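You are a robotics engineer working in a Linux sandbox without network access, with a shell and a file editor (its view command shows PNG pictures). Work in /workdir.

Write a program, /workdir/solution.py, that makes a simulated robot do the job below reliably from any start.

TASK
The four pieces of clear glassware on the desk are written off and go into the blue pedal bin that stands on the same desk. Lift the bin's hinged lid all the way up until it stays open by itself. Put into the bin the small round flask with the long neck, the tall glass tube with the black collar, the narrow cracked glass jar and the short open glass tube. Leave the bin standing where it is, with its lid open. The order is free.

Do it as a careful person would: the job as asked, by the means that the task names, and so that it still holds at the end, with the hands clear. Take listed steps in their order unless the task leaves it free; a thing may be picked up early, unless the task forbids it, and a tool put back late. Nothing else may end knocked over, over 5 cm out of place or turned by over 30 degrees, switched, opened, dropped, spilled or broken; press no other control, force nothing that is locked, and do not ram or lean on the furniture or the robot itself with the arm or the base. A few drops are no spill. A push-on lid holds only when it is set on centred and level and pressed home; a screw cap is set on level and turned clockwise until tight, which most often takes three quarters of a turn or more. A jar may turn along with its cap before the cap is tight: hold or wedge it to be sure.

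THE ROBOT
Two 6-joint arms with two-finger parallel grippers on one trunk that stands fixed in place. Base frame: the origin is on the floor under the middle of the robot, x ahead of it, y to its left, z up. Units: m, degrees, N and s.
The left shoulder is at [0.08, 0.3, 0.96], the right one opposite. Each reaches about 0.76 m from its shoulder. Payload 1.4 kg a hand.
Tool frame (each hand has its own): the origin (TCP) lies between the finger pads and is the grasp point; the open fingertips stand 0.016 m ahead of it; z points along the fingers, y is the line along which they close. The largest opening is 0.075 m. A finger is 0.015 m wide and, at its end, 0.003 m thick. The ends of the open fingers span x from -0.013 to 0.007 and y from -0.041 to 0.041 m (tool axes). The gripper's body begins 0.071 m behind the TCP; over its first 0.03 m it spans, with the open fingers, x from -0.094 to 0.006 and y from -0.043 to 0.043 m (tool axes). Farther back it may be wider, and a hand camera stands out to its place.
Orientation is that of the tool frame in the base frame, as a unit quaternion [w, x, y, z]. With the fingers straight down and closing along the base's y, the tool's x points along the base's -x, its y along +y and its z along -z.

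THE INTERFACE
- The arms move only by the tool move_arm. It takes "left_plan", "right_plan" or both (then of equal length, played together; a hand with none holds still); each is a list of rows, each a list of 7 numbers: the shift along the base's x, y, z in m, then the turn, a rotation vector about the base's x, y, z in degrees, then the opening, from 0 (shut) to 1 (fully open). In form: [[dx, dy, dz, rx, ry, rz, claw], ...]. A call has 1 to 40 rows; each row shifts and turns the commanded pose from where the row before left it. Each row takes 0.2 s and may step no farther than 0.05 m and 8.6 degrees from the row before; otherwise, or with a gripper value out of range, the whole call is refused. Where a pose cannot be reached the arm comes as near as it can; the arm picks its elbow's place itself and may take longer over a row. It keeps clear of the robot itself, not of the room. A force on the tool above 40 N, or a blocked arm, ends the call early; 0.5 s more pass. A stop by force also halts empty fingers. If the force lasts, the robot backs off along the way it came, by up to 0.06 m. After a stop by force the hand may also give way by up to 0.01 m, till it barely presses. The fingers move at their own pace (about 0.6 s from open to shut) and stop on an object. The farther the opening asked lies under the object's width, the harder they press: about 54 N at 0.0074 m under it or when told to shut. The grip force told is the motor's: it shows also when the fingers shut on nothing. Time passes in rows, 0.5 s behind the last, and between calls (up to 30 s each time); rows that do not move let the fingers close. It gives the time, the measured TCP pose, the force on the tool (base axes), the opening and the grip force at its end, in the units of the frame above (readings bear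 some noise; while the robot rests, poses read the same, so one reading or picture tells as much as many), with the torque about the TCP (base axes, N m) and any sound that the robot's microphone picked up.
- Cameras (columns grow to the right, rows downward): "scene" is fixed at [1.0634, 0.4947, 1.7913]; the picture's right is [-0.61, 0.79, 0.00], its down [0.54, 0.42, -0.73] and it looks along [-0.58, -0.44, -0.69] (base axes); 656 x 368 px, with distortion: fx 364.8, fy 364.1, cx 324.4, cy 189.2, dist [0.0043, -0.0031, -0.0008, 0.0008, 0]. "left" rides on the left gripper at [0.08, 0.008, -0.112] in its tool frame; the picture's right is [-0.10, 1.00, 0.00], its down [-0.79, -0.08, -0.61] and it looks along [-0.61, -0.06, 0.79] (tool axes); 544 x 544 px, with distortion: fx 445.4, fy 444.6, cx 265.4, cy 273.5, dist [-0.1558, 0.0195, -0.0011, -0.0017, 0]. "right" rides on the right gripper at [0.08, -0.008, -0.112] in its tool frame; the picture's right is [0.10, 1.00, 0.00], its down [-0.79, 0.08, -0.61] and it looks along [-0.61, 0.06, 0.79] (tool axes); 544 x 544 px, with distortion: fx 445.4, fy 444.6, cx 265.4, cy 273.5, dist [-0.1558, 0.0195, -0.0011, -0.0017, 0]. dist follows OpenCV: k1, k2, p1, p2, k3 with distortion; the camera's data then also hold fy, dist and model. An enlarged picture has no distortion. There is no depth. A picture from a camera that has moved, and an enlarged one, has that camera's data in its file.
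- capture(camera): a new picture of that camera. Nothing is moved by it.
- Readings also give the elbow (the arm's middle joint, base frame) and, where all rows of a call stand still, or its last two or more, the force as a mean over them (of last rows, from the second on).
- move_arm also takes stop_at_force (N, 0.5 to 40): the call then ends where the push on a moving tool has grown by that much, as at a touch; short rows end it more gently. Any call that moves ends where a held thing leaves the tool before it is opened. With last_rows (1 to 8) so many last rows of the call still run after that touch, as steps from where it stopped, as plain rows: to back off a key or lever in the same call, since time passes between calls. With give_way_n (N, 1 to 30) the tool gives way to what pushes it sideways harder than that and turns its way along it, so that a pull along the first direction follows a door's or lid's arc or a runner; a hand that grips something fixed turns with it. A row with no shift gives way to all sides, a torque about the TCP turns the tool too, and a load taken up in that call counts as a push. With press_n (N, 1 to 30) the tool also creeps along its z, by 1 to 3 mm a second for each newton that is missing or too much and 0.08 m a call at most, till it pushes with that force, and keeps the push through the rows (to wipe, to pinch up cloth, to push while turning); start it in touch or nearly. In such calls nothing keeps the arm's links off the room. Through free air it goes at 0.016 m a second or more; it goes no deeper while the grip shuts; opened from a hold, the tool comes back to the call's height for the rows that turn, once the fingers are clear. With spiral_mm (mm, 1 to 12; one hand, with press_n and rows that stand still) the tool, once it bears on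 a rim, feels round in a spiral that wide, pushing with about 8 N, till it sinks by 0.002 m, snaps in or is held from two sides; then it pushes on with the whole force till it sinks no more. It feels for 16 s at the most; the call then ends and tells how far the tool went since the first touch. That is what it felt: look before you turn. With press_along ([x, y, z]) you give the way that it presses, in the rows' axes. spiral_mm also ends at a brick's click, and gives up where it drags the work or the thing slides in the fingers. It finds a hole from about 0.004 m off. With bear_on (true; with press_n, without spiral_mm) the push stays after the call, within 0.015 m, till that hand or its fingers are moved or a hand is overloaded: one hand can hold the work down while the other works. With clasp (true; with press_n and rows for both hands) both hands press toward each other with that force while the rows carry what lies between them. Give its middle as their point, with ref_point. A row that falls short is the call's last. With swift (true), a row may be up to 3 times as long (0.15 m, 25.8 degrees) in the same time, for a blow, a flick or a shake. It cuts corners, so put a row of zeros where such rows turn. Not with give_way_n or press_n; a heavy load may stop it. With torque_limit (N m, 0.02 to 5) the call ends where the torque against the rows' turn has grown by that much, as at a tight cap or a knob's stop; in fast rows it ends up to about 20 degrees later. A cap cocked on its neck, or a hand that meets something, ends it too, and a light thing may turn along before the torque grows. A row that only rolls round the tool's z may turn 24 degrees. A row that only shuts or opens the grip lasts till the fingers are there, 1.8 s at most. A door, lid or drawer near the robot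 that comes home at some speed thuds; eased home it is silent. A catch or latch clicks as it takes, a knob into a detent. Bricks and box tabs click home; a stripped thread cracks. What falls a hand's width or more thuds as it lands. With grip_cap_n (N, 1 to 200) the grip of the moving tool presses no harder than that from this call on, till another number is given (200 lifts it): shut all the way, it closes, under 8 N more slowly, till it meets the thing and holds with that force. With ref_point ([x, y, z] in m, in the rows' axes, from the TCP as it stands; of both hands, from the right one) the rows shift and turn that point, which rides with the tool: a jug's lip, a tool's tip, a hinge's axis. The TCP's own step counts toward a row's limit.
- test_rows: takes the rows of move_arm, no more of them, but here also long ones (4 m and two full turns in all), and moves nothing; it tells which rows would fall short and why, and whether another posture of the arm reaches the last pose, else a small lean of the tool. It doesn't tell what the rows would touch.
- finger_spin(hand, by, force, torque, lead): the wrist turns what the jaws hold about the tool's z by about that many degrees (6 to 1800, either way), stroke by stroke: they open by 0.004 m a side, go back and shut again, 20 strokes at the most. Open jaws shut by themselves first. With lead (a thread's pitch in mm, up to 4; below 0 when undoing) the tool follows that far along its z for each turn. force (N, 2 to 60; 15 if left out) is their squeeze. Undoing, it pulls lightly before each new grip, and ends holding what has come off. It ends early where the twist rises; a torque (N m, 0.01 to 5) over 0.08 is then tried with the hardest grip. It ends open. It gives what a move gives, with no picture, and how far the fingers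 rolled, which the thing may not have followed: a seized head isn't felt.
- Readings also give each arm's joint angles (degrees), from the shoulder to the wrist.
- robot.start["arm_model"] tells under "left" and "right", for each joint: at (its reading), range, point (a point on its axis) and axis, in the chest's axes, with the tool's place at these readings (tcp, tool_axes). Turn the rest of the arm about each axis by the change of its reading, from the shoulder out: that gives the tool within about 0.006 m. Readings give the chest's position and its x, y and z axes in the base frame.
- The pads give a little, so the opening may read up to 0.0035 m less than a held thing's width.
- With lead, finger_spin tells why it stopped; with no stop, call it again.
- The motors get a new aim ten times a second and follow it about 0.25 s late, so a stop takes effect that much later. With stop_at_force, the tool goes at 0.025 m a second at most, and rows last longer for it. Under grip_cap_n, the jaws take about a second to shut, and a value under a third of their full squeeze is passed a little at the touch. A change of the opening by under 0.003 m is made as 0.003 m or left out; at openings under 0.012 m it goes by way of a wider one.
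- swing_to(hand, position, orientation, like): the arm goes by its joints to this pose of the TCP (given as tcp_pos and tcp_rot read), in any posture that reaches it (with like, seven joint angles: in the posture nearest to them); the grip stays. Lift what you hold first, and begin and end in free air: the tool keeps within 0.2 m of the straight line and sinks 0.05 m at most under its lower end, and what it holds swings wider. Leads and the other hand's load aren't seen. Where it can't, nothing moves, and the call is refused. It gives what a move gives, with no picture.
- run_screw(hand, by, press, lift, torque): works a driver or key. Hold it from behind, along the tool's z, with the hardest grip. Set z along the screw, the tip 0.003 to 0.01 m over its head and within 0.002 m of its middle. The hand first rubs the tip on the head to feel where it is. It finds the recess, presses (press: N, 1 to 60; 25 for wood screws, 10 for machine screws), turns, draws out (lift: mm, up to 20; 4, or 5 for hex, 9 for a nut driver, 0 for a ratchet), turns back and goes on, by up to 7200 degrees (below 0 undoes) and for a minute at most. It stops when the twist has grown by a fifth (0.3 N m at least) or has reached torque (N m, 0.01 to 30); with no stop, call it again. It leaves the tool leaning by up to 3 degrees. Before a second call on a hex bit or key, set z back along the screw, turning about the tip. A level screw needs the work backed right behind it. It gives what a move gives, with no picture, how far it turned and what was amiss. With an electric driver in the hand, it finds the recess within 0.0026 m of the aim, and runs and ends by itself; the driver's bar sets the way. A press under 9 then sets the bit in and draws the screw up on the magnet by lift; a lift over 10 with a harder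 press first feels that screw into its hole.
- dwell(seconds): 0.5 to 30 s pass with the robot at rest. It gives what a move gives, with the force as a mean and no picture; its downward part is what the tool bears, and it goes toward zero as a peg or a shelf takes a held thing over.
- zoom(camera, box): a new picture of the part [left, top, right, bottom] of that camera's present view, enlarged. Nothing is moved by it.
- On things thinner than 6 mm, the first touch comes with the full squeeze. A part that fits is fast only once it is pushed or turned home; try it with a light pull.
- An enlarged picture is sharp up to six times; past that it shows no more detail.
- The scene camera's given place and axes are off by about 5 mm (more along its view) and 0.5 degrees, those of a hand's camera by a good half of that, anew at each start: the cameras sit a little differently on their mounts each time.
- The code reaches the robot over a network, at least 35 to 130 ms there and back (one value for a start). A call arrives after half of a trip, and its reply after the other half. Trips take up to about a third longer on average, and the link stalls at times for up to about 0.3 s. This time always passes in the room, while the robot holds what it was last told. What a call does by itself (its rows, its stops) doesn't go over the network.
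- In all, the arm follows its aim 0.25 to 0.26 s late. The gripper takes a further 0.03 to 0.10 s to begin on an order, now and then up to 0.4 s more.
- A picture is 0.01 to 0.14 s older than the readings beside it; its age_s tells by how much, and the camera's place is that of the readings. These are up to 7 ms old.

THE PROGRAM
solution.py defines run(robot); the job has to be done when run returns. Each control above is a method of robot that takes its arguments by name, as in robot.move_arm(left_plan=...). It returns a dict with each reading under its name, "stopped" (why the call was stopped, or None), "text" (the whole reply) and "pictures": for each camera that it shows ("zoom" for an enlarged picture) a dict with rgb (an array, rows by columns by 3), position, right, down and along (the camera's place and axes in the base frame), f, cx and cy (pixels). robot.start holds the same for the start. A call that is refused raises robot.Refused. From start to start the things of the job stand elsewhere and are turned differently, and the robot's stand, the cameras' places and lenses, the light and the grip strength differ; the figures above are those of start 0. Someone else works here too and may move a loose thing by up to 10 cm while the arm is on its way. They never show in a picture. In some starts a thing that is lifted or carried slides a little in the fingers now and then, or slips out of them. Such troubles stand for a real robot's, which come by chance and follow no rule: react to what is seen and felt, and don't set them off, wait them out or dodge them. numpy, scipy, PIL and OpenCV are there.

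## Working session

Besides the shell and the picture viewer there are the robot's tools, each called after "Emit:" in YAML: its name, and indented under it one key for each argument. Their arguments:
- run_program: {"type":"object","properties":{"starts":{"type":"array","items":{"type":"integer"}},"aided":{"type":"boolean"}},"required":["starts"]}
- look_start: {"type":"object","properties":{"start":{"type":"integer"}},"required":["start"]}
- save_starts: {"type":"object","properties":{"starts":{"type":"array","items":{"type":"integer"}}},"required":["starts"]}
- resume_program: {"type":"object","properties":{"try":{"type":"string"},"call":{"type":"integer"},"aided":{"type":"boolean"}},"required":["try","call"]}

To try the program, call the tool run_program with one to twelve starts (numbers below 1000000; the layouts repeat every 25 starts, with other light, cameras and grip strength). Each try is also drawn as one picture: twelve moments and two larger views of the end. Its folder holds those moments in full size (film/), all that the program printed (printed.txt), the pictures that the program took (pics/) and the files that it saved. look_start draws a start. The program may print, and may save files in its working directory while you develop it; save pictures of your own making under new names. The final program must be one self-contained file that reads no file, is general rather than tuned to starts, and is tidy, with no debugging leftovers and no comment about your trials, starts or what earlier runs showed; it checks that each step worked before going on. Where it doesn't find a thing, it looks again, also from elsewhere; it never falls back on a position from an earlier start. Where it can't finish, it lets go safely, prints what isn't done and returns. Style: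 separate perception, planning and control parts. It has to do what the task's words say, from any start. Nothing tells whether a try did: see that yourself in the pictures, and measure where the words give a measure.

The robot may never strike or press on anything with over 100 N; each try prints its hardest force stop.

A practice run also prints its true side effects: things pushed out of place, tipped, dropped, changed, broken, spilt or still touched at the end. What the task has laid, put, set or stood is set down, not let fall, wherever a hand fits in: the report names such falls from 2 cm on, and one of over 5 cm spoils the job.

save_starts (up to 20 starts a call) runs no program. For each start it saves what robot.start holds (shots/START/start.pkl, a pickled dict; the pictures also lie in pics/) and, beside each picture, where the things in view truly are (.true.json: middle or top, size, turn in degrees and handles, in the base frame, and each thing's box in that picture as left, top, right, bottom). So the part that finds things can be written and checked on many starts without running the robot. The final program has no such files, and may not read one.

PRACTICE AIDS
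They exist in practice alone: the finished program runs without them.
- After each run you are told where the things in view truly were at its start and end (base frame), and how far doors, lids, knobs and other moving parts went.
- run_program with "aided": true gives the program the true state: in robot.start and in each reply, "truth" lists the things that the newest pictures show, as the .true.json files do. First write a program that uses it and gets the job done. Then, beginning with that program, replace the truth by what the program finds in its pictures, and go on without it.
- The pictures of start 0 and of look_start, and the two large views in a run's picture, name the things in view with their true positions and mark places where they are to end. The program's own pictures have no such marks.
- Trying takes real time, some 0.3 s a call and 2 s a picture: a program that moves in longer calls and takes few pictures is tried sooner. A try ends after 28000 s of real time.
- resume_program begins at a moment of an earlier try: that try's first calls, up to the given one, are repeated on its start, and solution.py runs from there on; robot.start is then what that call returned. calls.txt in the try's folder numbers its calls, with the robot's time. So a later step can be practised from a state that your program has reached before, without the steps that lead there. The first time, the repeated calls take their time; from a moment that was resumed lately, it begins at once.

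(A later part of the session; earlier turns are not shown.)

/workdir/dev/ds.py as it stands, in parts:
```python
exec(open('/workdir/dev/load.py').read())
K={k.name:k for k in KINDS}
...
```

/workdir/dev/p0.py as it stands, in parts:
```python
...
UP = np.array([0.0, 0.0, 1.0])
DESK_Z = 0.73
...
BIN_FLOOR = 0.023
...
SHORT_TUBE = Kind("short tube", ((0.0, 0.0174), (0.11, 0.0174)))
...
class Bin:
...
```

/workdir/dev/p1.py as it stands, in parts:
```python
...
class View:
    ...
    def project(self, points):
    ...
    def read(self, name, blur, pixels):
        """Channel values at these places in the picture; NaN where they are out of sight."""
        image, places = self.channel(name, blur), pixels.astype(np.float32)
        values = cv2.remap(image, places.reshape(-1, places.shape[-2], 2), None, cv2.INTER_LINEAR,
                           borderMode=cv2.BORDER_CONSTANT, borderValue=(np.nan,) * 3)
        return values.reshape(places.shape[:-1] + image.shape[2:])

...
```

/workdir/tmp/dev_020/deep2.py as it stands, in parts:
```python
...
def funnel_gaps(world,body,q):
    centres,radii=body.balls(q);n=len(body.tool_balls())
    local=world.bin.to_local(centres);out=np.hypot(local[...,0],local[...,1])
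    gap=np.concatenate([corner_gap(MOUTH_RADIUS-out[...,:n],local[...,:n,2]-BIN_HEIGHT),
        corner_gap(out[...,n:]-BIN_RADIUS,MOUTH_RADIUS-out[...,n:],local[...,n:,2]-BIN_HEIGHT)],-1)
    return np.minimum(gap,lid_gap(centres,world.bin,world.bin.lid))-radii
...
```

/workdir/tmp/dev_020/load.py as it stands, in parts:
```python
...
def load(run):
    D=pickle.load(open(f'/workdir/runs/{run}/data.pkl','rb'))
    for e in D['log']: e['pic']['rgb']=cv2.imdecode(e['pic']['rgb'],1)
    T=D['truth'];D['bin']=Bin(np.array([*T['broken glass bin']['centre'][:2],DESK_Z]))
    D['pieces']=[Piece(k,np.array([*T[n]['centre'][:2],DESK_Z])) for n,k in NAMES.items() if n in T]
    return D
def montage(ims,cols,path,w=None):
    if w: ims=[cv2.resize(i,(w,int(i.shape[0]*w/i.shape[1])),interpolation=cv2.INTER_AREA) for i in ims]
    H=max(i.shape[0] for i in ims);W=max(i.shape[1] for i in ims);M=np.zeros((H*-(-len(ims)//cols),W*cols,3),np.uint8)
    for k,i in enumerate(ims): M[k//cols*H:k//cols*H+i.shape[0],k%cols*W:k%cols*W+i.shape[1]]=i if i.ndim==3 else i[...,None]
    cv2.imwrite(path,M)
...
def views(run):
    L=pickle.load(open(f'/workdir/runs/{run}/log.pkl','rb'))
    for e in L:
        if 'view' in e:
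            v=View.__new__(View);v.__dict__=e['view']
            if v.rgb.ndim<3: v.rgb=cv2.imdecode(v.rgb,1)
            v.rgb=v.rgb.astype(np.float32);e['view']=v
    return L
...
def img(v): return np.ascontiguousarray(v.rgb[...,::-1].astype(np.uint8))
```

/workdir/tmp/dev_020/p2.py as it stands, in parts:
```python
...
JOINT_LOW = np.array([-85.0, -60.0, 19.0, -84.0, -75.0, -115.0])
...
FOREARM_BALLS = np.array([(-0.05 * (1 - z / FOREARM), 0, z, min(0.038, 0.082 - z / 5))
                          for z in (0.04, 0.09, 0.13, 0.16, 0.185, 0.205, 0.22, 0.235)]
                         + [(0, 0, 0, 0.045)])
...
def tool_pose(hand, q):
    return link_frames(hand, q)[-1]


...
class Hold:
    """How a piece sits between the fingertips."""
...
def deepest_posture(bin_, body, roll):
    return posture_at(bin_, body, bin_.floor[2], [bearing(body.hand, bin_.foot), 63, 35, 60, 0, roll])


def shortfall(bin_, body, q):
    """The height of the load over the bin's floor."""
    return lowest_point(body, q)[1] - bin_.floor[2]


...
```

```bash
cd /workdir && cat dev/p4.py dev/x.py dev/load.py dev/ed.py
```

```text
# ----------------------------------------------------------------------------
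# Control: the job
# ----------------------------------------------------------------------------

LID_OPEN = 87.0             # least angle of a lid that is all the way up, as the cameras show it
LEAST_SCORE = 0.38          # of a piece that is found by searching
LEAST_OVERHANG = -0.001     # of a piece that is safe to carry


class Job:
    def __init__(self, robot):
        self.eyes = Eyes(robot)
        self.arms = {hand: Arm(robot, hand, self.eyes.calibration) for hand in HANDS}
        self.router = Router()
        self.pieces = {}            # those known to be on the desk, by kind
        self.binned = {}            # how far over the bin's floor each of the others left the hand
        self.contents = Contents()
        self.origin = None          # where the piece in hand was taken
        self.knows_mouth = set()    # the hands that have measured the bin's mouth

    @property
    def missing(self):
        carried = [arm.load.kind for arm in self.arms.values() if arm.load]
        return [kind for kind in KINDS if kind not in [*self.pieces, *self.binned, *carried]]

    def world(self, arm, cautious=False):
        idle = self.arms[other_hand(arm.hand)]
        unseen = max([kind.length for kind in self.missing if cautious], default=0.0)
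        return World(self.eyes.bin, tuple(self.pieces.values()), arm_rods(idle.body, idle.joints), unseen)

    def park(self, arm):
        arm.retrace()
        arm.travel(self.world(arm), PARKED)

    def point_camera(self, arm, target, distance, dip, turn=0.0, roll=0.0):
        world = self.world(arm, cautious=True)
        yaw = bearing(arm.hand, target) + turn
        arm.travel(world, plan_view(world, arm.body, target, distance, yaw, dip, roll))

    def watch_bin(self, views=()):
        if self.eyes.watch_bin(views) > 0.01:
            self.knows_mouth.clear()

    # Finding things

    def calibrate(self, arm):
        """Look at the bin with the wrist in different postures."""
        sightings = 0
        for turn, dip, roll in ((0, 10, 0), (25, 25, 70), (-20, 25, -70), (15, 5, -35), (-15, 15, 35)):
            if sightings < 3:
                with suppress(Failed):
                    self.point_camera(arm, self.eyes.bin.foot + 0.3 * UP, 0.36, dip, turn, roll)
                    sightings += self.eyes.sight_bin(arm) is not None
        self.park(arm)

    def measure_mouth(self, arm):
        """Look into the open bin in postures like those in which the hand goes down."""
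        for roll in (45, -45, -100, 100):
            with suppress(Failed):
                self.point_camera(arm, self.eyes.bin.foot + BIN_HEIGHT * UP, 0.25, 70, roll=roll)
                if self.eyes.sight_bin(arm, MOUTH_EDGE):
                    self.knows_mouth.add(arm.hand)
                    return self.peek(arm)
        self.calibrate(arm)
        raise Failed(f"the {arm.hand} camera does not show the bin's mouth")

    def peek(self, arm):
        """See what lies in the bin."""
        with suppress(Failed):
            arm.travel(self.world(arm), plan_peek(self.world(arm), arm.body))
            self.contents = self.eyes.contents(arm)

    def take_in(self, candidates):
        known = [(piece, 1.0) for piece in self.pieces.values()]
        self.pieces = distinct(known + candidates, LEAST_SCORE)

    def search(self):
        """Find the missing pieces: with the scene camera first, then with the hands' cameras."""
        for lying in (False, True):
            if self.missing:
                self.take_in(self.eyes.scan(self.missing, lying))
        for x, y in ((0.03, 0.24), (0.1, 0.38), (-0.06, 0.36), (0.17, 0.17)):
            for arm in self.arms.values():
                if self.missing:
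                    target = self.eyes.bin.foot + [x, y * np.sign(arm_base(arm.hand)[1]), 0.05]
                    with suppress(Failed):
                        self.point_camera(arm, target, 0.42, 45, turn=-20 * np.sign(target[1] - self.eyes.bin.foot[1]))
                        self.search_view(self.eyes.hand_view(arm), target, 0.25)
                    self.park(arm)

    def search_view(self, view, middle, reach):
        for lying in (False, True):
            self.take_in(find_pieces(view, self.missing, middle - reach, middle + reach, self.eyes.bin, lying))

    # The lid

    def push_lid(self, arm, bite):
        """One stroke of the lid, with the fingertips `bite` nearer the bin than planned."""
        arm.set_opening(0.0)
        stroke = plan_lid_stroke(self.world(arm), arm.hand)
        if stroke is None:
            raise Failed(f"the {arm.hand} hand does not reach the lid")
        arm.travel(self.world(arm), joints_for(arm.hand, *stroke.ready_pose(self.eyes.bin, 0.06)))
        for away in (0.025, -bite):
            arm.slide(*stroke.ready_pose(self.eyes.bin, away), TOUCH_STEP)
        if norm(arm.miss) > 0.003:
            arm.slide(*stroke.ready_pose(self.eyes.bin, -bite), TOUCH_STEP)
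        bin_ = self.eyes.bin
        for angles in (np.linspace(0, 30, 16), np.linspace(30, LID_STOP + 2, 33)):
            arm.follow(joints_for(arm.hand, *stroke.pose(bin_, angles)), TOUCH_STEP)
            self.watch_bin()
            if self.eyes.lid < 15:
                raise Failed("the lid did not rise")
        arm.slide(arm.pose[0] + bin_.to_base(np.array([-0.03, -0.06, 0.0])) - bin_.foot)
        arm.trail = []

    def check_lid(self, arm):
        """Measure the lid's angle with the scene camera and, along the hinge, with the hand's."""
        self.point_camera(arm, self.eyes.bin.to_base(HINGE + 0.08 * UP), 0.45, 0)
        self.watch_bin([self.eyes.hand_view(arm)])

    def open_lid(self):
        for attempt in range(4):
            if self.eyes.lid >= LID_OPEN:
                return
            strokes = [plan_lid_stroke(self.world(arm), arm.hand) for arm in self.arms.values()]
            strokes = sorted(filter(None, strokes), key=lambda stroke: stroke.cost)
            if not strokes:
                break
            arm = self.arms[strokes[-1 if attempt == 3 else 0].hand]
            try:
                self.push_lid(arm, 0.002 * attempt)
                self.check_lid(arm)
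            except Failed as trouble:
                print("Trouble:", trouble)
                arm.retrace()
                self.calibrate(arm)
                self.watch_bin()
            self.park(arm)
        if self.eyes.lid < LID_OPEN:
            raise Failed("the lid does not open")

    # The pieces

    def inspect(self, arm, kind):
        """Measure a piece from near by; if it is not in its place, look round for it."""
        piece = self.pieces[kind]
        self.point_camera(arm, piece.middle, 0.3, 30 if piece.upright else 55)
        view = self.eyes.hand_view(arm)
        seen = self.eyes.resting_piece(view, piece, (0.01, 0.01, 0.003))
        if seen is None:
            del self.pieces[kind]
            self.search_view(view, piece.middle, 0.15)
            raise Failed(f"the {kind.name} is not where it was")
        self.pieces[kind] = seen

    def track(self, arm, kind, spread):
        piece = self.eyes.resting_piece(self.eyes.hand_view(arm), self.pieces[kind], spread)
        if piece is None:
            raise Failed(f"the {arm.hand} camera has lost the {kind.name}")
        self.pieces[kind] = piece
        return piece

    def pick(self, arm, kind, hold):
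        """Take a piece off the desk, steering by the hand's camera."""
        arm.set_opening(MAX_OPENING)
        self.inspect(arm, kind)
        grasp = plan_grasp(self.world(arm), arm.hand, self.pieces[kind], hold)
        if grasp is None:
            raise Failed(f"the {kind.name} cannot be taken as planned")
        arm.travel(self.world(arm), joints_for(arm.hand, *grasp.pose(self.pieces[kind], STAND_OFF)))
        arm.slide(*grasp.pose(self.track(arm, kind, (0.007, 0.007, 0.004)), 0.025))
        for attempt in range(5):
            tcp, axes = grasp.pose(self.track(arm, kind, (0.004, 0.004, 0.003)))
            if norm(tcp - arm.pose[0]) < 0.003 + 0.0007 * attempt:
                break
            arm.slide(tcp, axes, TOUCH_STEP)
        load = held(self.pieces[kind], *arm.pose)
        arm.set_opening(0.0)
        if abs(arm.opening - hold.body(arm.hand, kind).opening) > 0.006:
            arm.set_opening(MAX_OPENING)
            raise Failed(f"the fingers missed the {kind.name}")
        arm.load = load.moved(np.array([0.0, -load.middle[1], 0.0]))
        self.origin = self.pieces.pop(kind)
        arm.slide(arm.pose[0] + LIFT * UP)
        arm.trail = []
        self.check_load(arm)
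        if overhang_of(arm.load) < LEAST_OVERHANG and self.origin.upright:
            self.stand(arm, self.origin)
            raise Failed(f"the {kind.name} has slid to the fingers' ends")

    def check_load(self, arm):
        """Measure how the piece sits in the hand."""
        arm.load = self.eyes.held_piece(arm) or arm.load

    def stand(self, arm, spot):
        """Stand the hand's piece on the desk."""
        world, kind = self.world(arm), spot.kind
        grasp = plan_placing(world, arm.body, spot)
        if grasp is None:
            raise Failed(f"no place to stand the {kind.name}")
        tcp, axes = grasp
        arm.travel(world, joints_for(arm.hand, tcp + LIFT * UP, axes))
        self.check_load(arm)
        tcp, axes = plan_placing(world, arm.body, spot) or grasp
        arm.lower(joints_for(arm.hand, tcp + np.outer([0.025, 0.015, 0.004], UP), axes), world.desk)
        piece = arm.load.moved(*arm.pose)
        arm.let_go()
        self.pieces[kind] = Piece(kind, np.array([*piece.foot[:2], world.desk]))
        arm.set_opening(MAX_OPENING)
        arm.slide(arm.pose[0] - STAND_OFF * arm.pose[1][:, 2])
        arm.trail = []

    def deliver(self, arm):
        """Set the hand's piece down in the bin, at another site if something there holds it up."""
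        kind, bin_ = arm.load.kind, self.eyes.bin
        arm.travel(self.world(arm), plan_descent(bin_, arm.body, self.contents)[0])
        for attempt in range(4):
            self.check_load(arm)
            path = plan_descent(bin_, arm.body, self.contents)
            heights = shortfall(bin_, arm.body, path)
            clear = max(np.sum(heights > STANDING_HEIGHT), 2)
            arm.travel(self.world(arm), path[0])
            arm.follow(path[1:clear], NEAR_STEP)
            arm.lower(path[clear:], bin_.floor[2])
            height = shortfall(bin_, arm.body, arm.joints)
            if height < max(heights[-1] + 0.015, 0.045) + 0.012 * attempt:
                arm.let_go()
                self.binned[kind] = height
                arm.retrace()
                return self.peek(arm)
            site = (lowest_point(arm.body, arm.joints)[0] - bin_.foot)[:2]
            self.contents = replace(self.contents, blocked=(*self.contents.blocked, site))
            arm.retrace()
        self.put_back(arm)
        raise Failed(f"the {kind.name} does not go down into the bin")

    def put_back(self, arm):
        """Stand the hand's piece where it was taken, or on a free spot near by."""
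        origin = Piece(arm.load.kind, np.array([*self.origin.middle[:2], self.eyes.bin.foot[2]]))
        spots = sorted(free_spots(self.world(arm), origin), key=lambda pair: pair[1])
        for spot in [origin, *(spot for spot, _ in spots)]:
            if arm.load and plan_placing(self.world(arm), arm.body, spot):
                self.stand(arm, spot)

    def move_one(self):
        """Take one piece into the bin, or to a place from which it can go in."""
        arm = next((arm for arm in self.arms.values() if arm.load), None)
        if arm:
            return self.deliver(arm) if arm.hand in self.knows_mouth else self.put_back(arm)
        self.watch_bin()
        self.open_lid()
        self.search()
        route = self.router.choose({hand: self.world(arm) for hand, arm in self.arms.items()})
        if route is None:
            self.pieces.clear()
            raise Failed("no piece is found within reach")
        arm = self.arms[route.grasp.hand]
        if route.spot is None and arm.hand not in self.knows_mouth:
            self.measure_mouth(arm)
        self.pick(arm, route.kind, route.grasp.hold)
        if route.spot:
            self.stand(arm, route.spot)
        else:
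            self.deliver(arm)

    # The whole job

    def prepare(self):
        for arm in self.arms.values():
            arm.follow(np.linspace(arm.joints, PARKED, 30), FREE_STEP)
            arm.trail = []
        self.watch_bin()
        self.take_in(self.eyes.scan(KINDS))
        for arm in self.arms.values():
            self.calibrate(arm)
        self.search()

    def attempt(self, step, *arguments):
        """Run a step, and tell whether it worked."""
        try:
            step(*arguments)
            return True
        except Failed as trouble:
            print("Trouble:", trouble)
            if isinstance(trouble, Slipped) and norm((trouble.piece.middle - self.eyes.bin.foot)[:2]) < MOUTH_RADIUS:
                self.binned[trouble.piece.kind] = trouble.piece.foot[2] - self.eyes.bin.floor[2]
            return False

    def run(self):
        if not any(self.attempt(self.prepare) for _ in range(3)):
            return print("Not done: the bin was not found, and nothing was touched.")
        for _ in range(16):
            if len(self.binned) < len(KINDS):
                self.attempt(self.move_one)
                for arm in self.arms.values():
                    self.attempt(self.park, arm)
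        for arm in self.arms.values():
            if arm.load:
                self.attempt(self.put_back, arm)
            self.attempt(self.park, arm)
        self.attempt(self.watch_bin)
        self.attempt(self.open_lid)
        self.report()

    def report(self):
        for kind in KINDS:
            if kind in self.binned:
                print(f"The {kind.name} left the hand {1000 * max(self.binned[kind], 0):.0f} mm over the bin's floor.")
            else:
                print(f"Not done: the {kind.name} is not in the bin.")
        print("The lid stands open." if self.eyes.lid >= LID_OPEN else "Not done: the lid is not all the way up.")


def run(robot):
    Job(robot).run()


import pickle,time as _t
np.set_printoptions(precision=3,suppress=True,linewidth=170)
NAMES={FLASK:'volumetric flask',TALL_TUBE:'viscometer tube',JAR:'cracked jar',SHORT_TUBE:'corrosion tube'}
LOG=[];TR={};G={};TM={};MOVES=[]
def mm(v): return (np.asarray(v)*1000).round().astype(int).tolist()
def keep(tag,v,**kw):
    LOG.append(dict(tag=tag,view={**v.__dict__,'channels':{},'rgb':cv2.imencode('.jpg',v.rgb.astype(np.uint8),[1,96])[1]},**kw))
class Spy:
    def __init__(s,r): s.r=r;s.start=r.start;s.n=0;s.Refused=r.Refused
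    def __getattr__(s,k):
        def f(**kw):
            t0=_t.time();o=getattr(s.r,k)(**kw);s.n+=1;TM[k]=TM.get(k,0)+_t.time()-t0;G['T']=o.get('time_s',G.get('T'))
            for t in o.get('truth') or (): TR[t['name']]=t
            if o.get('heard'): print('   heard',o['heard'],'call',s.n)
            if o.get('stopped'): print('   STOP',o['stopped'][:90],'call',s.n)
            return o
        return f
def wrap(cls,name,after=None,before=None):
    f=getattr(cls,name)
    def g(self,*a,**k):
        if before: before(self,*a,**k)
        r=f(self,*a,**k)
        if after: after(self,r,*a,**k)
        return r
    setattr(cls,name,g)
def true_mid(kind):
    t=TR.get(NAMES[kind]);return np.array(t['centre']) if t else np.full(3,0.)
_fp=fit_piece;QUIET=[0]
def fit_piece(view,guess,shifts,tilts,pivot):
    seen,score=_fp(view,guess,shifts,tilts,pivot)
    if not QUIET[0]:
        keep('fit',view,guess=(guess.kind.name,guess.foot,guess.axis),fit=(seen.foot,seen.axis),score=score);L=guess.kind.length
        print('   fit#%d'%(len(LOG)-1),guess.kind.name[:5],'sc %.2f'%score,'moved',mm(seen.at(L)-guess.at(L)),'tilt %.1f'%np.degrees(norm(seen.axis-guess.axis)),'err',mm(seen.middle-true_mid(guess.kind)) if TR else '')
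    return seen,score
_fs=find_pieces
def find_pieces(*a):
    QUIET[0]=1;r=_fs(*a);QUIET[0]=0;return r
_sc=see_contents
def see_contents(view,b):
    keep('peek',view,foot=b.foot);c=_sc(view,b);print('   peek#%d'%(len(LOG)-1),len(c.glass),len(c.bed));return c
wrap(Calibration,'observe',lambda s,r,v,hand,q,edge:print('   bin',hand[0],edge.channel,r,s.offsets(hand).round(1),mm(s.foot)))
wrap(Eyes,'watch_bin',lambda s,r,*a:print('   watch moved %d lid %.0f head %.0f'%(r*1e3,s.lid,s.heading),*( (mm(TR['broken glass bin']['centre'][:2]),TR.get('broken glass bin lid',{}).get('now')) if TR else ())))
wrap(Job,'take_in',lambda s,r,c:print('   found',[(p.kind.name[:2],round(float(x),2)) for p,x in sorted(c,key=lambda p:-p[1])[:6]],'missing',[k.name[:2] for k in s.missing]))
def _snap():
    j=G['job'];e=j.eyes
    pk=lambda p:p and (p.kind.name,p.foot,p.axis)
    LOG.append(dict(tag='state',call=G['spy'].n,mounts=e.mounts,mean=e.calibration.mean,cov=e.calibration.covariance,scene_foot=e.scene_foot,heading=e.heading,lid=e.lid,pieces=[pk(p) for p in j.pieces.values()],binned={k.name:h for k,h in j.binned.items()},contents=j.contents.__dict__,knows=set(j.knows_mouth),arms={h:(a.command,a.goal,a.friction,a.sag,a.claw) for h,a in j.arms.items()}))
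wrap(Router,'choose',lambda s,r,w:r and (_snap(),print('ROUTE',r.kind.name,r.grasp.hand,r.grasp.hold.slant,r.grasp.hold.overhang,r.spot and r.spot.foot,'call',G['spy'].n,'T %.0f'%G['T'])))
wrap(Job,'push_lid',before=lambda s,arm,b:print('LID',arm.hand,'call',G['spy'].n,'T %.0f'%G['T']))
wrap(Arm,'slide',lambda s,r,tcp,*a,**k:print('      slide err',mm(s.miss)))
wrap(Arm,'run_through',lambda s,r,aims,step:MOVES.append(dict(hand=s.hand,call=G['spy'].n,aims=aims[[0,len(aims)//2,max(len(aims)-3,0),max(len(aims)-2,0),-1]],read=s.read_joints,goal=s.goal,joints=s.joints,step=step,load=s.load is not None,force=s.reading[s.hand+'_force'])))
wrap(Arm,'set_opening',lambda s,r,o,**k:o==0 and print('   shut',s.opening,s.reading[s.hand+'_grasp_force']))
wrap(Job,'check_load',lambda s,r,arm:print('   load open %.1f'%(arm.opening*1e3),'over %.0f'%(overhang_of(arm.load)*1e3),'slant %.0f'%np.degrees(np.arctan2(-arm.load.axis[0],-arm.load.axis[2]))))
def _low(s,r,path,floor):
    j=G['job'];g=funnel_gaps(j.eyes.bin,s.body,s.joints);k=np.argsort(g)[:3];kind=s.load.kind;site=lowest_point(s.body,s.joints)[0]-j.eyes.bin.foot
    if TR: s.robot.capture(camera=s.hand)
    print('   LOW',kind.name[:5],'h %d plan %d'%(s.height_over(floor)*1e3,(lowest_point(s.body,path[-1])[1]-floor)*1e3),'miss',mm(s.miss),*(('gap',k,mm(g[k]),'site',mm(site[:2]),'glass %d bed %d'%(1e3*nearest(site,j.contents.glass),1e3*nearest(site,j.contents.bed)),'q',s.joints.round()) if g.min()>-.05 else ()),'F',s.reading[s.hand+'_force'],'err',mm(s.load.moved(*s.pose).middle-true_mid(kind)) if TR else '','tilt %.0f'%np.degrees(np.arccos(abs((s.pose[1]@s.load.axis)[2]))))
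wrap(Arm,'lower',_low)
def run(robot):
    G['t0']=_t.time();G['spy']=Spy(robot);G['job']=Job(G['spy'])
    try: G['job'].run()
    finally: pickle.dump(LOG,open('log.pkl','wb'));pickle.dump(MOVES,open('moves.pkl','wb'));print('calls',G['spy'].n,{k:round(v) for k,v in TM.items()},'T %.0f'%G['T'],'cpu %.0f'%_t.process_time(),'t %.0f'%(_t.time()-G['t0']))
import pickle,glob,sys,time,json
exec(open('/workdir/dev/p0.py').read()+open('/workdir/dev/p1.py').read()+open('/workdir/dev/p1b.py').read()+open('/workdir/dev/p2.py').read())
np.set_printoptions(precision=3,suppress=True,linewidth=170)
NAMES={'volumetric flask':FLASK,'viscometer tube':TALL_TUBE,'cracked jar':JAR,'corrosion tube':SHORT_TUBE}
def load(run):
    D=pickle.load(open(f'/workdir/runs/{run}/data.pkl','rb'))
    for e in D['log']: e['pic']['rgb']=cv2.imdecode(e['pic']['rgb'],1)
    T=D['truth'];D['bin']=Bin(np.array([*T['broken glass bin']['centre'][:2],DESK_Z]))
    D['pieces']=[Piece(k,np.array([*T[n]['centre'][:2],DESK_Z])) for n,k in NAMES.items() if n in T]
    return D
def montage(ims,cols,path,w=None):
    if w: ims=[cv2.resize(i,(w,int(i.shape[0]*w/i.shape[1])),interpolation=cv2.INTER_AREA) for i in ims]
    H=max(i.shape[0] for i in ims);W=max(i.shape[1] for i in ims);M=np.zeros((H*-(-len(ims)//cols),W*cols,3),np.uint8)
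    for k,i in enumerate(ims): M[k//cols*H:k//cols*H+i.shape[0],k%cols*W:k%cols*W+i.shape[1]]=i if i.ndim==3 else i[...,None]
    cv2.imwrite(path,M)
def bgr(e): return np.ascontiguousarray(e['pic']['rgb'][...,::-1])
def pose_of(r,h):
    w,x,y,z=r[h+'_tcp_rot'];return np.array(r[h+'_tcp_pos']),Rotation.from_quat([x,y,z,w]).as_matrix()
def hand_view(e,opening=None):
    v=View(e['pic']);h=e['cam'];tcp,R=pose_of(e['reading'],h);balls=Body(h,e['reading'][h+'_opening']).tool_balls()[:2*len(FINGER_BALLS)]
    for k in(0,1): v.hide(tcp+balls[k::2,:3]@R.T,balls[k::2,3])
    return v,joints_for(h,tcp,R)
def mounts(s):
    S=pickle.load(open(f'/workdir/shots/{s}/start.pkl','rb'));return {h:mount_error(View(S['pictures'][h]),*pose_of(S,h),S[h+'_opening']) for h in HANDS}
def hand_view(e,M):
    v=View(e['pic']);h=e['cam'];tcp,R=pose_of(e['reading'],h);v.move(R@M[h]);balls=Body(h,e['reading'][h+'_opening']).tool_balls()[:2*len(FINGER_BALLS)]
    for k in(0,1): v.hide(tcp+balls[k::2,:3]@R.T,balls[k::2,3])
    v.hidden[410:]=1
    return v,joints_for(h,tcp,R)
def calibrated(s):
    D=load(f'015_start{s}');c=Calibration();c.place_bin(D['bin'].foot,.0003);M=mounts(s)
    for e in D['log']:
        if e['tag']=='bin':
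            v,q=hand_view(e,M);c.observe(v,e["cam"],q,BODY_EDGE)
    for e in D['log']:
        if e['cam'] in HANDS:
            v,q=hand_view(e,M);v.move(*reading_error(e['cam'],q,c.offsets(e['cam'])));e['view']=v
    return D
def layout(s):
    t=json.load(open(f'/workdir/shots/{s}/pics/000_scene.true.json'))['things']
    b=[x for x in t if x['name']=='broken glass bin'][0]
    return Bin(np.array([*b['centre'][:2],DESK_Z])),tuple(Piece(NAMES[x['name']],np.array([*x['centre'][:2],DESK_Z])) for x in t if x['name'] in NAMES)
def world_of(b,ps,h): return World(b,ps,arm_rods(Body(other_hand(h)),PARKED))
def views(run):
    L=pickle.load(open(f'/workdir/runs/{run}/log.pkl','rb'))
    for e in L:
        if 'view' in e:
            v=View.__new__(View);v.__dict__=e['view']
            if v.rgb.ndim<3: v.rgb=cv2.imdecode(v.rgb,1)
            v.rgb=v.rgb.astype(np.float32);e['view']=v
    return L
def dots(im,v,P,col=(0,0,255),r=1,S=1):
    for u in v.project(P): cv2.circle(im,tuple(((u+.5)*S-.5).round().astype(int).tolist()),r,col,-1)
def img(v): return np.ascontiguousarray(v.rgb[...,::-1].astype(np.uint8))
def sub(path, pairs):
    s=open(path).read()
    for a,b in pairs:
        assert s.count(a)==1,(path,a[:60],s.count(a))
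        s=s.replace(a,b)
    open(path,'w').write(s)
def between(path,a,b):
    s=open(path).read();i=s.index(a);return s[i:s.index(b,i)]
```

```bash
cd /workdir && cat > dev/t.py <<'E'
exec(open('/workdir/dev/load.py').read())
F0=FOREARM_BALLS.copy()
for xy in ((.59,.15),(.59,.1),(.59,.05),(.59,0),(.64,.05)):
    b=Bin(np.array([*xy,DESK_Z]),0,94)
    for q2,extra in ((19,0),(26,0),(26,.004),(29,.004),(32,.004)):
        JOINT_LOW[2]=q2-1.5;FOREARM_BALLS[:]=F0;FOREARM_BALLS[4:8,3]+=extra
        out=[]
        for sl in (10,20,30,45,60):
            body=replace(Hold(sl).body('left',SHORT_TUBE),opening=.046)
            best=None
            for roll in (-110,-45,45,110):
                q=deepest_posture(b,body,roll);g=funnel_gaps(b,body,q);tcp,ax=tool_pose('left',q)
                r=(shortfall(b,body,q)*1e3,np.degrees(np.arccos(abs((ax@body.load.axis)[2]))),g[:53].min()*1e3,g[53:].min()*1e3,q[5])
                if best is None or r[0]<best[0]: best=r
            out.append('%3.0f t%2.0f g%2.0f/%2.0f r%4.0f'%best)
        print(xy,q2,extra,' | '.join(out))
E
OPENBLAS_NUM_THREADS=1 python3 dev/t.py; grep -h "LOW\|Trouble\|STOP" runs/020_*/printed.txt
```

```text
(0.59, 0.15) 19 0   9 t14 g 7/ 6 r-114 |  10 t19 g 6/ 6 r-114 |  11 t25 g 6/ 5 r-114 |  13 t25 g 4/ 4 r  88 |  18 t29 g 4/ 4 r -75
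(0.59, 0.15) 26 0   9 t14 g 7/ 6 r-114 |  10 t19 g 6/ 6 r-114 |  11 t25 g 6/ 5 r-114 |  13 t25 g 4/ 4 r  88 |  18 t29 g 4/ 4 r -76
(0.59, 0.15) 26 0.004  12 t13 g 6/ 5 r 113 |  13 t18 g 6/ 5 r-114 |  14 t24 g 4/ 5 r-111 |  17 t24 g 3/ 3 r -87 |  22 t31 g 3/ 3 r  83
(0.59, 0.15) 29 0.004  12 t13 g 6/ 5 r 113 |  13 t18 g 6/ 5 r-114 |  14 t24 g 4/ 5 r-111 |  17 t24 g 3/ 3 r -87 |  22 t29 g 4/ 3 r -76
(0.59, 0.15) 32 0.004  12 t13 g 6/ 5 r 113 |  13 t18 g 6/ 5 r-114 |  14 t24 g 4/ 5 r-111 |  17 t25 g 4/ 3 r  87 |  22 t29 g 4/ 3 r -76
(0.59, 0.1) 19 0  15 t16 g 6/ 4 r-114 |  15 t22 g 5/ 4 r-114 |  17 t27 g 3/ 4 r 110 |  21 t25 g 3/ 3 r  86 |  25 t30 g 3/ 2 r  78
(0.59, 0.1) 26 0  15 t16 g 6/ 4 r-114 |  15 t22 g 5/ 4 r-114 |  17 t27 g 3/ 4 r 110 |  21 t25 g 3/ 3 r  86 |  25 t30 g 3/ 2 r  78
(0.59, 0.1) 26 0.004  18 t16 g 5/ 4 r-114 |  19 t22 g 5/ 3 r 114 |  21 t25 g 3/ 3 r-104 |  25 t18 g 2/ 3 r -59 |  31 t26 g 2/ 2 r  38
(0.59, 0.1) 29 0.004  18 t16 g 5/ 4 r-114 |  19 t22 g 5/ 3 r 114 |  21 t25 g 3/ 3 r-104 |  25 t18 g 2/ 3 r -59 |  31 t26 g 2/ 2 r  38
(0.59, 0.1) 32 0.004  18 t16 g 5/ 4 r-114 |  19 t22 g 5/ 3 r 114 |  21 t25 g 3/ 3 r-104 |  25 t27 g 2/ 2 r  85 |  31 t26 g 2/ 2 r  38
(0.59, 0.05) 19 0  22 t20 g 4/ 3 r 114 |  24 t25 g 4/ 3 r 114 |  27 t31 g 3/ 3 r 113 |  32 t15 g 2/ 2 r -48 |  35 t23 g 2/ 2 r -48
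(0.59, 0.05) 26 0  22 t20 g 4/ 3 r 114 |  24 t25 g 4/ 3 r 114 |  27 t31 g 3/ 3 r 113 |  32 t15 g 2/ 2 r -48 |  35 t23 g 2/ 2 r -48
(0.59, 0.05) 26 0.004  26 t20 g 4/ 3 r 114 |  28 t25 g 3/ 2 r 114 |  31 t31 g 2/ 2 r 113 |  37 t12 g 2/ 2 r -46 |  39 t22 g 2/ 2 r -48
(0.59, 0.05) 29 0.004  26 t20 g 4/ 3 r 114 |  28 t25 g 3/ 2 r 114 |  31 t31 g 2/ 2 r 113 |  37 t12 g 2/ 2 r -46 |  40 t21 g 2/ 2 r  44
(0.59, 0.05) 32 0.004  26 t20 g 3/ 3 r-114 |  28 t26 g 3/ 2 r 114 |  31 t31 g 3/ 2 r 113 |  37 t12 g 2/ 2 r -46 |  39 t21 g 2/ 2 r  47
(0.59, 0) 19 0  34 t26 g 2/ 2 r-114 |  37 t30 g 2/ 2 r-114 |  41 t37 g 2/ 2 r-113 |  44 t15 g 1/ 2 r -50 |  46 t19 g 1/ 1 r  49
(0.59, 0) 26 0  34 t26 g 2/ 2 r-114 |  37 t30 g 2/ 2 r-114 |  41 t37 g 2/ 2 r-114 |  44 t15 g 1/ 2 r -50 |  47 t23 g 1/ 1 r -46
(0.59, 0) 26 0.004  39 t26 g 2/ 2 r 114 |  41 t31 g 1/ 1 r-114 |  46 t36 g 1/ 1 r-114 |  48 t15 g 1/ 1 r -55 |  51 t21 g 1/ 1 r  52
(0.59, 0) 29 0.004  40 t27 g 1/ 2 r-114 |  42 t31 g 1/ 1 r-114 |  46 t36 g 1/ 1 r-114 |  48 t14 g 1/ 1 r  52 |  51 t20 g 1/ 1 r -47
(0.59, 0) 32 0.004  41 t28 g 2/ 2 r-114 |  43 t32 g 2/ 2 r 107 |  47 t37 g 2/ 1 r-114 |  49 t13 g 1/ 1 r -50 |  51 t21 g 1/ 2 r -47
(0.64, 0.05) 19 0  82 t38 g-0/-1 r -91 |  69 t31 g-0/-0 r -46 |  66 t23 g 1/ 0 r  41 |  64 t15 g 1/ 0 r -41 |  65 t17 g 1/ 1 r -36
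(0.64, 0.05) 26 0  84 t39 g-2/-1 r  88 |  75 t32 g-1/-1 r -47 |  71 t25 g 1/-0 r  42 |  68 t14 g 2/ 0 r -35 |  69 t14 g 1/ 0 r  31
(0.64, 0.05) 26 0.004  84 t39 g-2/-1 r -89 |  76 t32 g-1/-1 r -48 |  71 t24 g 1/-0 r -39 |  71 t16 g 1/-0 r -44 |  68 t14 g 2/-0 r  33
(0.64, 0.05) 29 0.004  86 t39 g-2/-1 r -88 |  79 t33 g-1/-1 r -48 |  75 t25 g 1/-0 r -38 |  72 t13 g 1/-0 r  32 |  72 t29 g-19/ 1 r -47
(0.64, 0.05) 32 0.004  87 t39 g-3/-2 r -87 |  82 t33 g-2/-1 r  47 |  80 t25 g 1/-0 r  38 |  77 t15 g 1/-0 r  36 |  77 t14 g 2/-0 r  33
   STOP stopped in row 3 (right hand): the arm was blocked; the commanded pose is now the measured call 70
   LOW tall  h 12 plan 14 miss [0, 0, 0] gap [63 43 64] [6, 7, 8] site [-2, 14] glass 34 bed 1000 q [32. 68. 22. 51. 35. 50.] F [-1.5, -1.2, -0.1] err  tilt 25
Trouble: the right arm did not arrive
   LOW crack h 270 plan 28 miss [-35, -15, 95] gap [31 22 29] [16, 16, 28] site [53, -30] glass 53 bed 1000 q [-30.  45.  26.  50. -22. -44.] F [-7.5, 3.9, -5.8] err  tilt 29
Trouble: the left arm did not arrive
Trouble: the left arm did not arrive
Trouble: the right arm did not arrive
Trouble: the left arm did not arrive
Trouble: the left arm did not arrive
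Trouble: the right arm did not arrive
Trouble: the left arm did not arrive
Trouble: the left arm did not arrive
Trouble: the right arm did not arrive
Trouble: the left arm did not arrive
Trouble: the left arm did not arrive
Trouble: the right arm did not arrive
Trouble: the left arm did not arrive
Trouble: the left arm did not arrive
Trouble: the right arm did not arrive
Trouble: the left arm did not arrive
Trouble: the left arm did not arrive
Trouble: the right arm did not arrive
Trouble: the left arm did not arrive
Trouble: the left arm did not arrive
Trouble: the right arm did not arrive
Trouble: the left arm did not arrive
Trouble: the left arm did not arrive
Trouble: the right arm did not arrive
Trouble: the left arm did not arrive
Trouble: the left arm did not arrive
Trouble: the right arm did not arrive
Trouble: the left arm did not arrive
Trouble: the left arm did not arrive
Trouble: the right arm did not arrive
Trouble: the left arm did not arrive
Trouble: the left arm did not arrive
Trouble: the right arm did not arrive
Trouble: the left arm did not arrive
Trouble: the left arm did not arrive
Trouble: the right arm did not arrive
Trouble: the left arm did not arrive
Trouble: the left arm did not arrive
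Trouble: the right arm did not arrive
Trouble: the left arm did not arrive
Trouble: the left arm did not arrive
Trouble: the right arm did not arrive
Trouble: the left arm did not arrive
Trouble: the left arm did not arrive
Trouble: the right arm did not arrive
Trouble: the left arm did not arrive
   STOP stopped in row 3 (left hand): the force on the tool passed its limit at 100 N (the reading call 149
Trouble: the left arm stopped: stopped in row 3 (left hand): the force on the tool passed its limit at 100 N (the readings are from after the stop); the commanded pose is now the measured one
Trouble: the right arm did not arrive
   LOW short h 29 plan 27 miss [2, -1, 11] gap [43 23 63] [3, 3, 5] site [39, -40] glass 40 bed 1000 q [-26.  62.  34.  58.  22.  80.] F [-0.6, 0.2, 1.7] err  tilt 22
   STOP stopped in row 6 (left hand): the force on the tool passed its limit at 101 N (the reading call 70
Trouble: the left arm stopped: stopped in row 6 (left hand): the force on the tool passed its limit at 101 N (the readings are from after the stop); the commanded pose is now the measured one
   LOW crack h 2 plan 6 miss [3, -1, 10] gap [62 61 63] [4, 6, 7] site [60, 12] glass 37 bed 48 q [ -25.   60.   40.   66.  -15. -114.] F [-3.4, 1.6, 1.7] err  tilt 18
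   LOW flask h 8 plan 10 miss [4, -3, 13] gap [62 63 23] [4, 6, 8] site [-41, -39] glass 32 bed 56 q [-26.  58.  43.  55.  40.  50.] F [12.9, -3.4, 4.0] err  tilt 17
   LOW tall  h -5 plan -1 miss [-3, 0, -4] F [0.1, 0.0, 1.7] err  tilt 1
Trouble: the tall tube with the collar has slid to the fingers' ends
   LOW tall  h -4 plan -1 miss [-2, -2, -2] F [4.5, 0.6, 1.1] err  tilt 1
Trouble: the tall tube with the collar has slid to the fingers' ends
   LOW tall  h 35 plan -8 miss [-6, 7, 28] gap [44 43 45] [-9, 0, 2] site [65, 89] glass 65 bed 80 q [ 33.  63.  19.  70.  -0. 113.] F [0.2, 1.5, 5.9] err  tilt 32
Trouble: the fingers missed the tall tube with the collar
Trouble: the tall tube with the collar is not where it was
   LOW crack h 51 plan 50 miss [0, 0, 11] gap [55 43 54] [2, 2, 5] site [64, 16] glass 91 bed 1000 q [-22.  67.  24.  43. -24. -39.] F [7.1, -3.4, 0.9] err  tilt 14
   LOW short h 125 plan 68 miss [10, -1, 28] gap [44 45 46] [1, 4, 7] site [96, 11] glass 1 bed 13 q [-23.  69.  13.  42. -26. -36.] F [-1.0, 0.1, 3.5] err  tilt 20
   LOW short h 131 plan 68 miss [4, -1, 14] gap [44 45 46] [6, 9, 11] site [90, 17] glass 1 bed 6 q [-23.  66.  18.  41. -28. -35.] F [-0.5, 0.6, 1.9] err  tilt 19
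   LOW short h 128 plan 63 miss [6, -1, 13] gap [44 45 46] [9, 11, 13] site [88, 7] glass 0 bed 9 q [-23.  65.  20.  37. -26. -32.] F [2.7, -1.8, 1.8] err  tilt 16
   LOW short h 126 plan 61 miss [4, -1, 14] gap [44 45 46] [14, 15, 17] site [81, 19] glass 1 bed 2 q [-24.  66.  19.  39. -29. -31.] F [3.1, -0.8, 2.0] err  tilt 14
   LOW short h -3 plan 3 miss [2, 0, 8] F [1.9, 0.1, 2.6] err  tilt 2
Trouble: the short tube does not go down into the bin
   LOW short h 125 plan 58 miss [4, 1, 13] gap [44 45 22] [14, 15, 16] site [82, 8] glass 1 bed 6 q [-24.  67.  16.  42. -27. -35.] F [-1.0, 0.8, 3.1] err  tilt 15
   LOW short h 277 plan 55 miss [-71, -32, 100] gap [43 31 22] [10, 30, 34] site [2, -54] glass 5 bed 82 q [-25.  57.   1.  61. -14. -41.] F [2.7, -1.2, 4.0] err  tilt 29
Trouble: the left arm did not arrive
   STOP stopped in row 18 (left hand): the arm was blocked (hand on something outside); the comman call 187
Trouble: the left arm stopped: stopped in row 18 (left hand): the arm was blocked (hand on something outside); the commanded pose is now the measured one
   LOW short h 69 plan 56 miss [12, 9, 13] gap [22 31 55] [-6, 0, 5] site [63, 15] glass 0 bed 0 q [-22.  78.   2.  54. -26. -44.] F [7.8, -1.9, 3.6] err  tilt 18
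Trouble: the left arm did not arrive
   STOP stopped in row 18 (left hand): the arm was blocked; the commanded pose is now the measured call 211
Trouble: the left arm did not arrive
Trouble: the left arm did not arrive
Trouble: the left arm did not arrive
Trouble: the left arm did not arrive
Trouble: the left arm did not arrive
Trouble: the left arm did not arrive
Trouble: the left arm did not arrive
Trouble: the left arm did not arrive
Trouble: the left arm did not arrive
Trouble: the left arm did not arrive
Trouble: the left arm did not arrive
Trouble: the left arm did not arrive
Trouble: the left arm did not arrive
Trouble: the left arm did not arrive
Trouble: the left arm did not arrive
Trouble: the left arm did not arrive
Trouble: the left arm did not arrive
Trouble: the left arm did not arrive
Trouble: the left arm did not arrive
Trouble: the left arm did not arrive
Trouble: the left arm did not arrive
   LOW flask h 9 plan 4 miss [2, 1, 10] gap [43 23 62] [8, 11, 13] site [43, -14] glass 58 bed 1000 q [15. 59. 39. 61. 26. 73.] F [9.7, 3.6, 6.9] err  tilt 14
   LOW tall  h 2 plan 2 miss [0, 0, 11] gap [43 22 62] [11, 12, 12] site [20, 50] glass 34 bed 46 q [ 15.  59.  41.  57. -32. -61.] F [6.7, 0.8, 4.6] err  tilt 6
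   LOW short h -2 plan 4 miss [4, -2, 8] F [-6.1, 3.1, 3.5] err  tilt 1
   LOW short h 24 plan 13 miss [7, 0, 11] gap [43 23 30] [3, 4, 6] site [17, 7] glass 7 bed 20 q [14. 63. 32. 76. 15. 93.] F [12.6, 2.6, 4.5] err  tilt 20
   LOW crack h -1 plan 3 miss [6, -2, 10] F [-3.2, 1.1, 3.8] err  tilt 2
   LOW crack h 8 plan 3 miss [1, 0, 10] F [-2.7, -3.5, -0.2] err  tilt 1
Trouble: the cracked jar has slid to the fingers' ends
   LOW crack h 1 plan 9 miss [5, -1, 12] gap [62 61 63] [0, 2, 6] site [-15, 62] glass 30 bed 42 q [ 15.  59.  44.  54. -35. -48.] F [-0.1, 0.0, 3.0] err  tilt 5
```

```bash
cd /workdir && ls runs/ | tail -30 | tr '\n' ' '; ls runs/020_start61 runs/020_start61/film; tail -8 runs/020_start61/printed.txt; ls runs/*.txt runs/*.json 2>/dev/null | head
```

```text
005_start3 006_start3 007_start3 008_start3 009_start3 010_start3 011_start3 012_start3 013_start3 014_start3 015_start0 015_start1 015_start2 015_start4 015_start5 015_start6 016_start3 017_start0 018_start2 018_start3 019_start0 019_start10 020_start53 020_start54 020_start60 020_start61 021_start3 022_start54 023_start54 024_start54 runs/020_start61:
calls.txt
film
film.png
log.pkl
moves.pkl
pics
printed.txt
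solution.py

runs/020_start61/film:
00_0s.png
01_29s.png
02_66s.png
03_81s.png
04_113s.png
05_144s.png
06_202s.png
07_237s.png
08_291s.png
09_352s.png
10_470s.png
11_519s.png
   peek#96 995 274
   watch moved 1 lid 94 head 0
The flask left the hand 9 mm over the bin's floor.
The tall tube with the collar left the hand 3 mm over the bin's floor.
The cracked jar left the hand 2 mm over the bin's floor.
The short tube left the hand 25 mm over the bin's floor.
The lid stands open.
calls 268 {'move_arm': 936, 'capture': 94, 'zoom': 9} T 519 cpu 99 t 1141
```

```bash
cd /workdir && cat > dev/t.py <<'E'
exec(open('/workdir/dev/load.py').read())
ims=[]
for r in ('020_start61','020_start54','020_start60','020_start53'):
    for i,e in enumerate(views(r)):
        if e['tag']=='peek':
            v=e['view'];c=v.project(e['foot']+BIN_FLOOR*UP).astype(int);im=img(v)
            im=cv2.getRectSubPix(im,(300,300),(float(c[0]),float(c[1])));cv2.putText(im,r[-2:]+' #%d'%i,(5,15),0,.5,(0,255,255));ims.append(im)
            print(r,i,((v.place-e['foot'])*1e3).round())
montage(ims,5,'tmp/a.png')
E
OPENBLAS_NUM_THREADS=1 python3 dev/t.py
```

```text
020_start61 1 [-95.  14. 503.]
020_start61 16 [-94.  -3. 516.]
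020_start61 29 [-90.   3. 512.]
020_start61 53 [-93.   8. 514.]
020_start61 96 [-95.   5. 519.]
020_start54 1 [-68.  46. 521.]
020_start54 13 [-60.  47. 521.]
020_start54 24 [-57.  51. 520.]
020_start54 33 [-66.  43. 524.]
020_start54 35 [-64. -54. 498.]
020_start54 80 [-72. -59. 521.]
020_start60 11 [-77.  52. 521.]
020_start60 22 [-79.  54. 520.]
020_start60 74 [-83.  60. 533.]
020_start53 1 [-71. -55. 507.]
```

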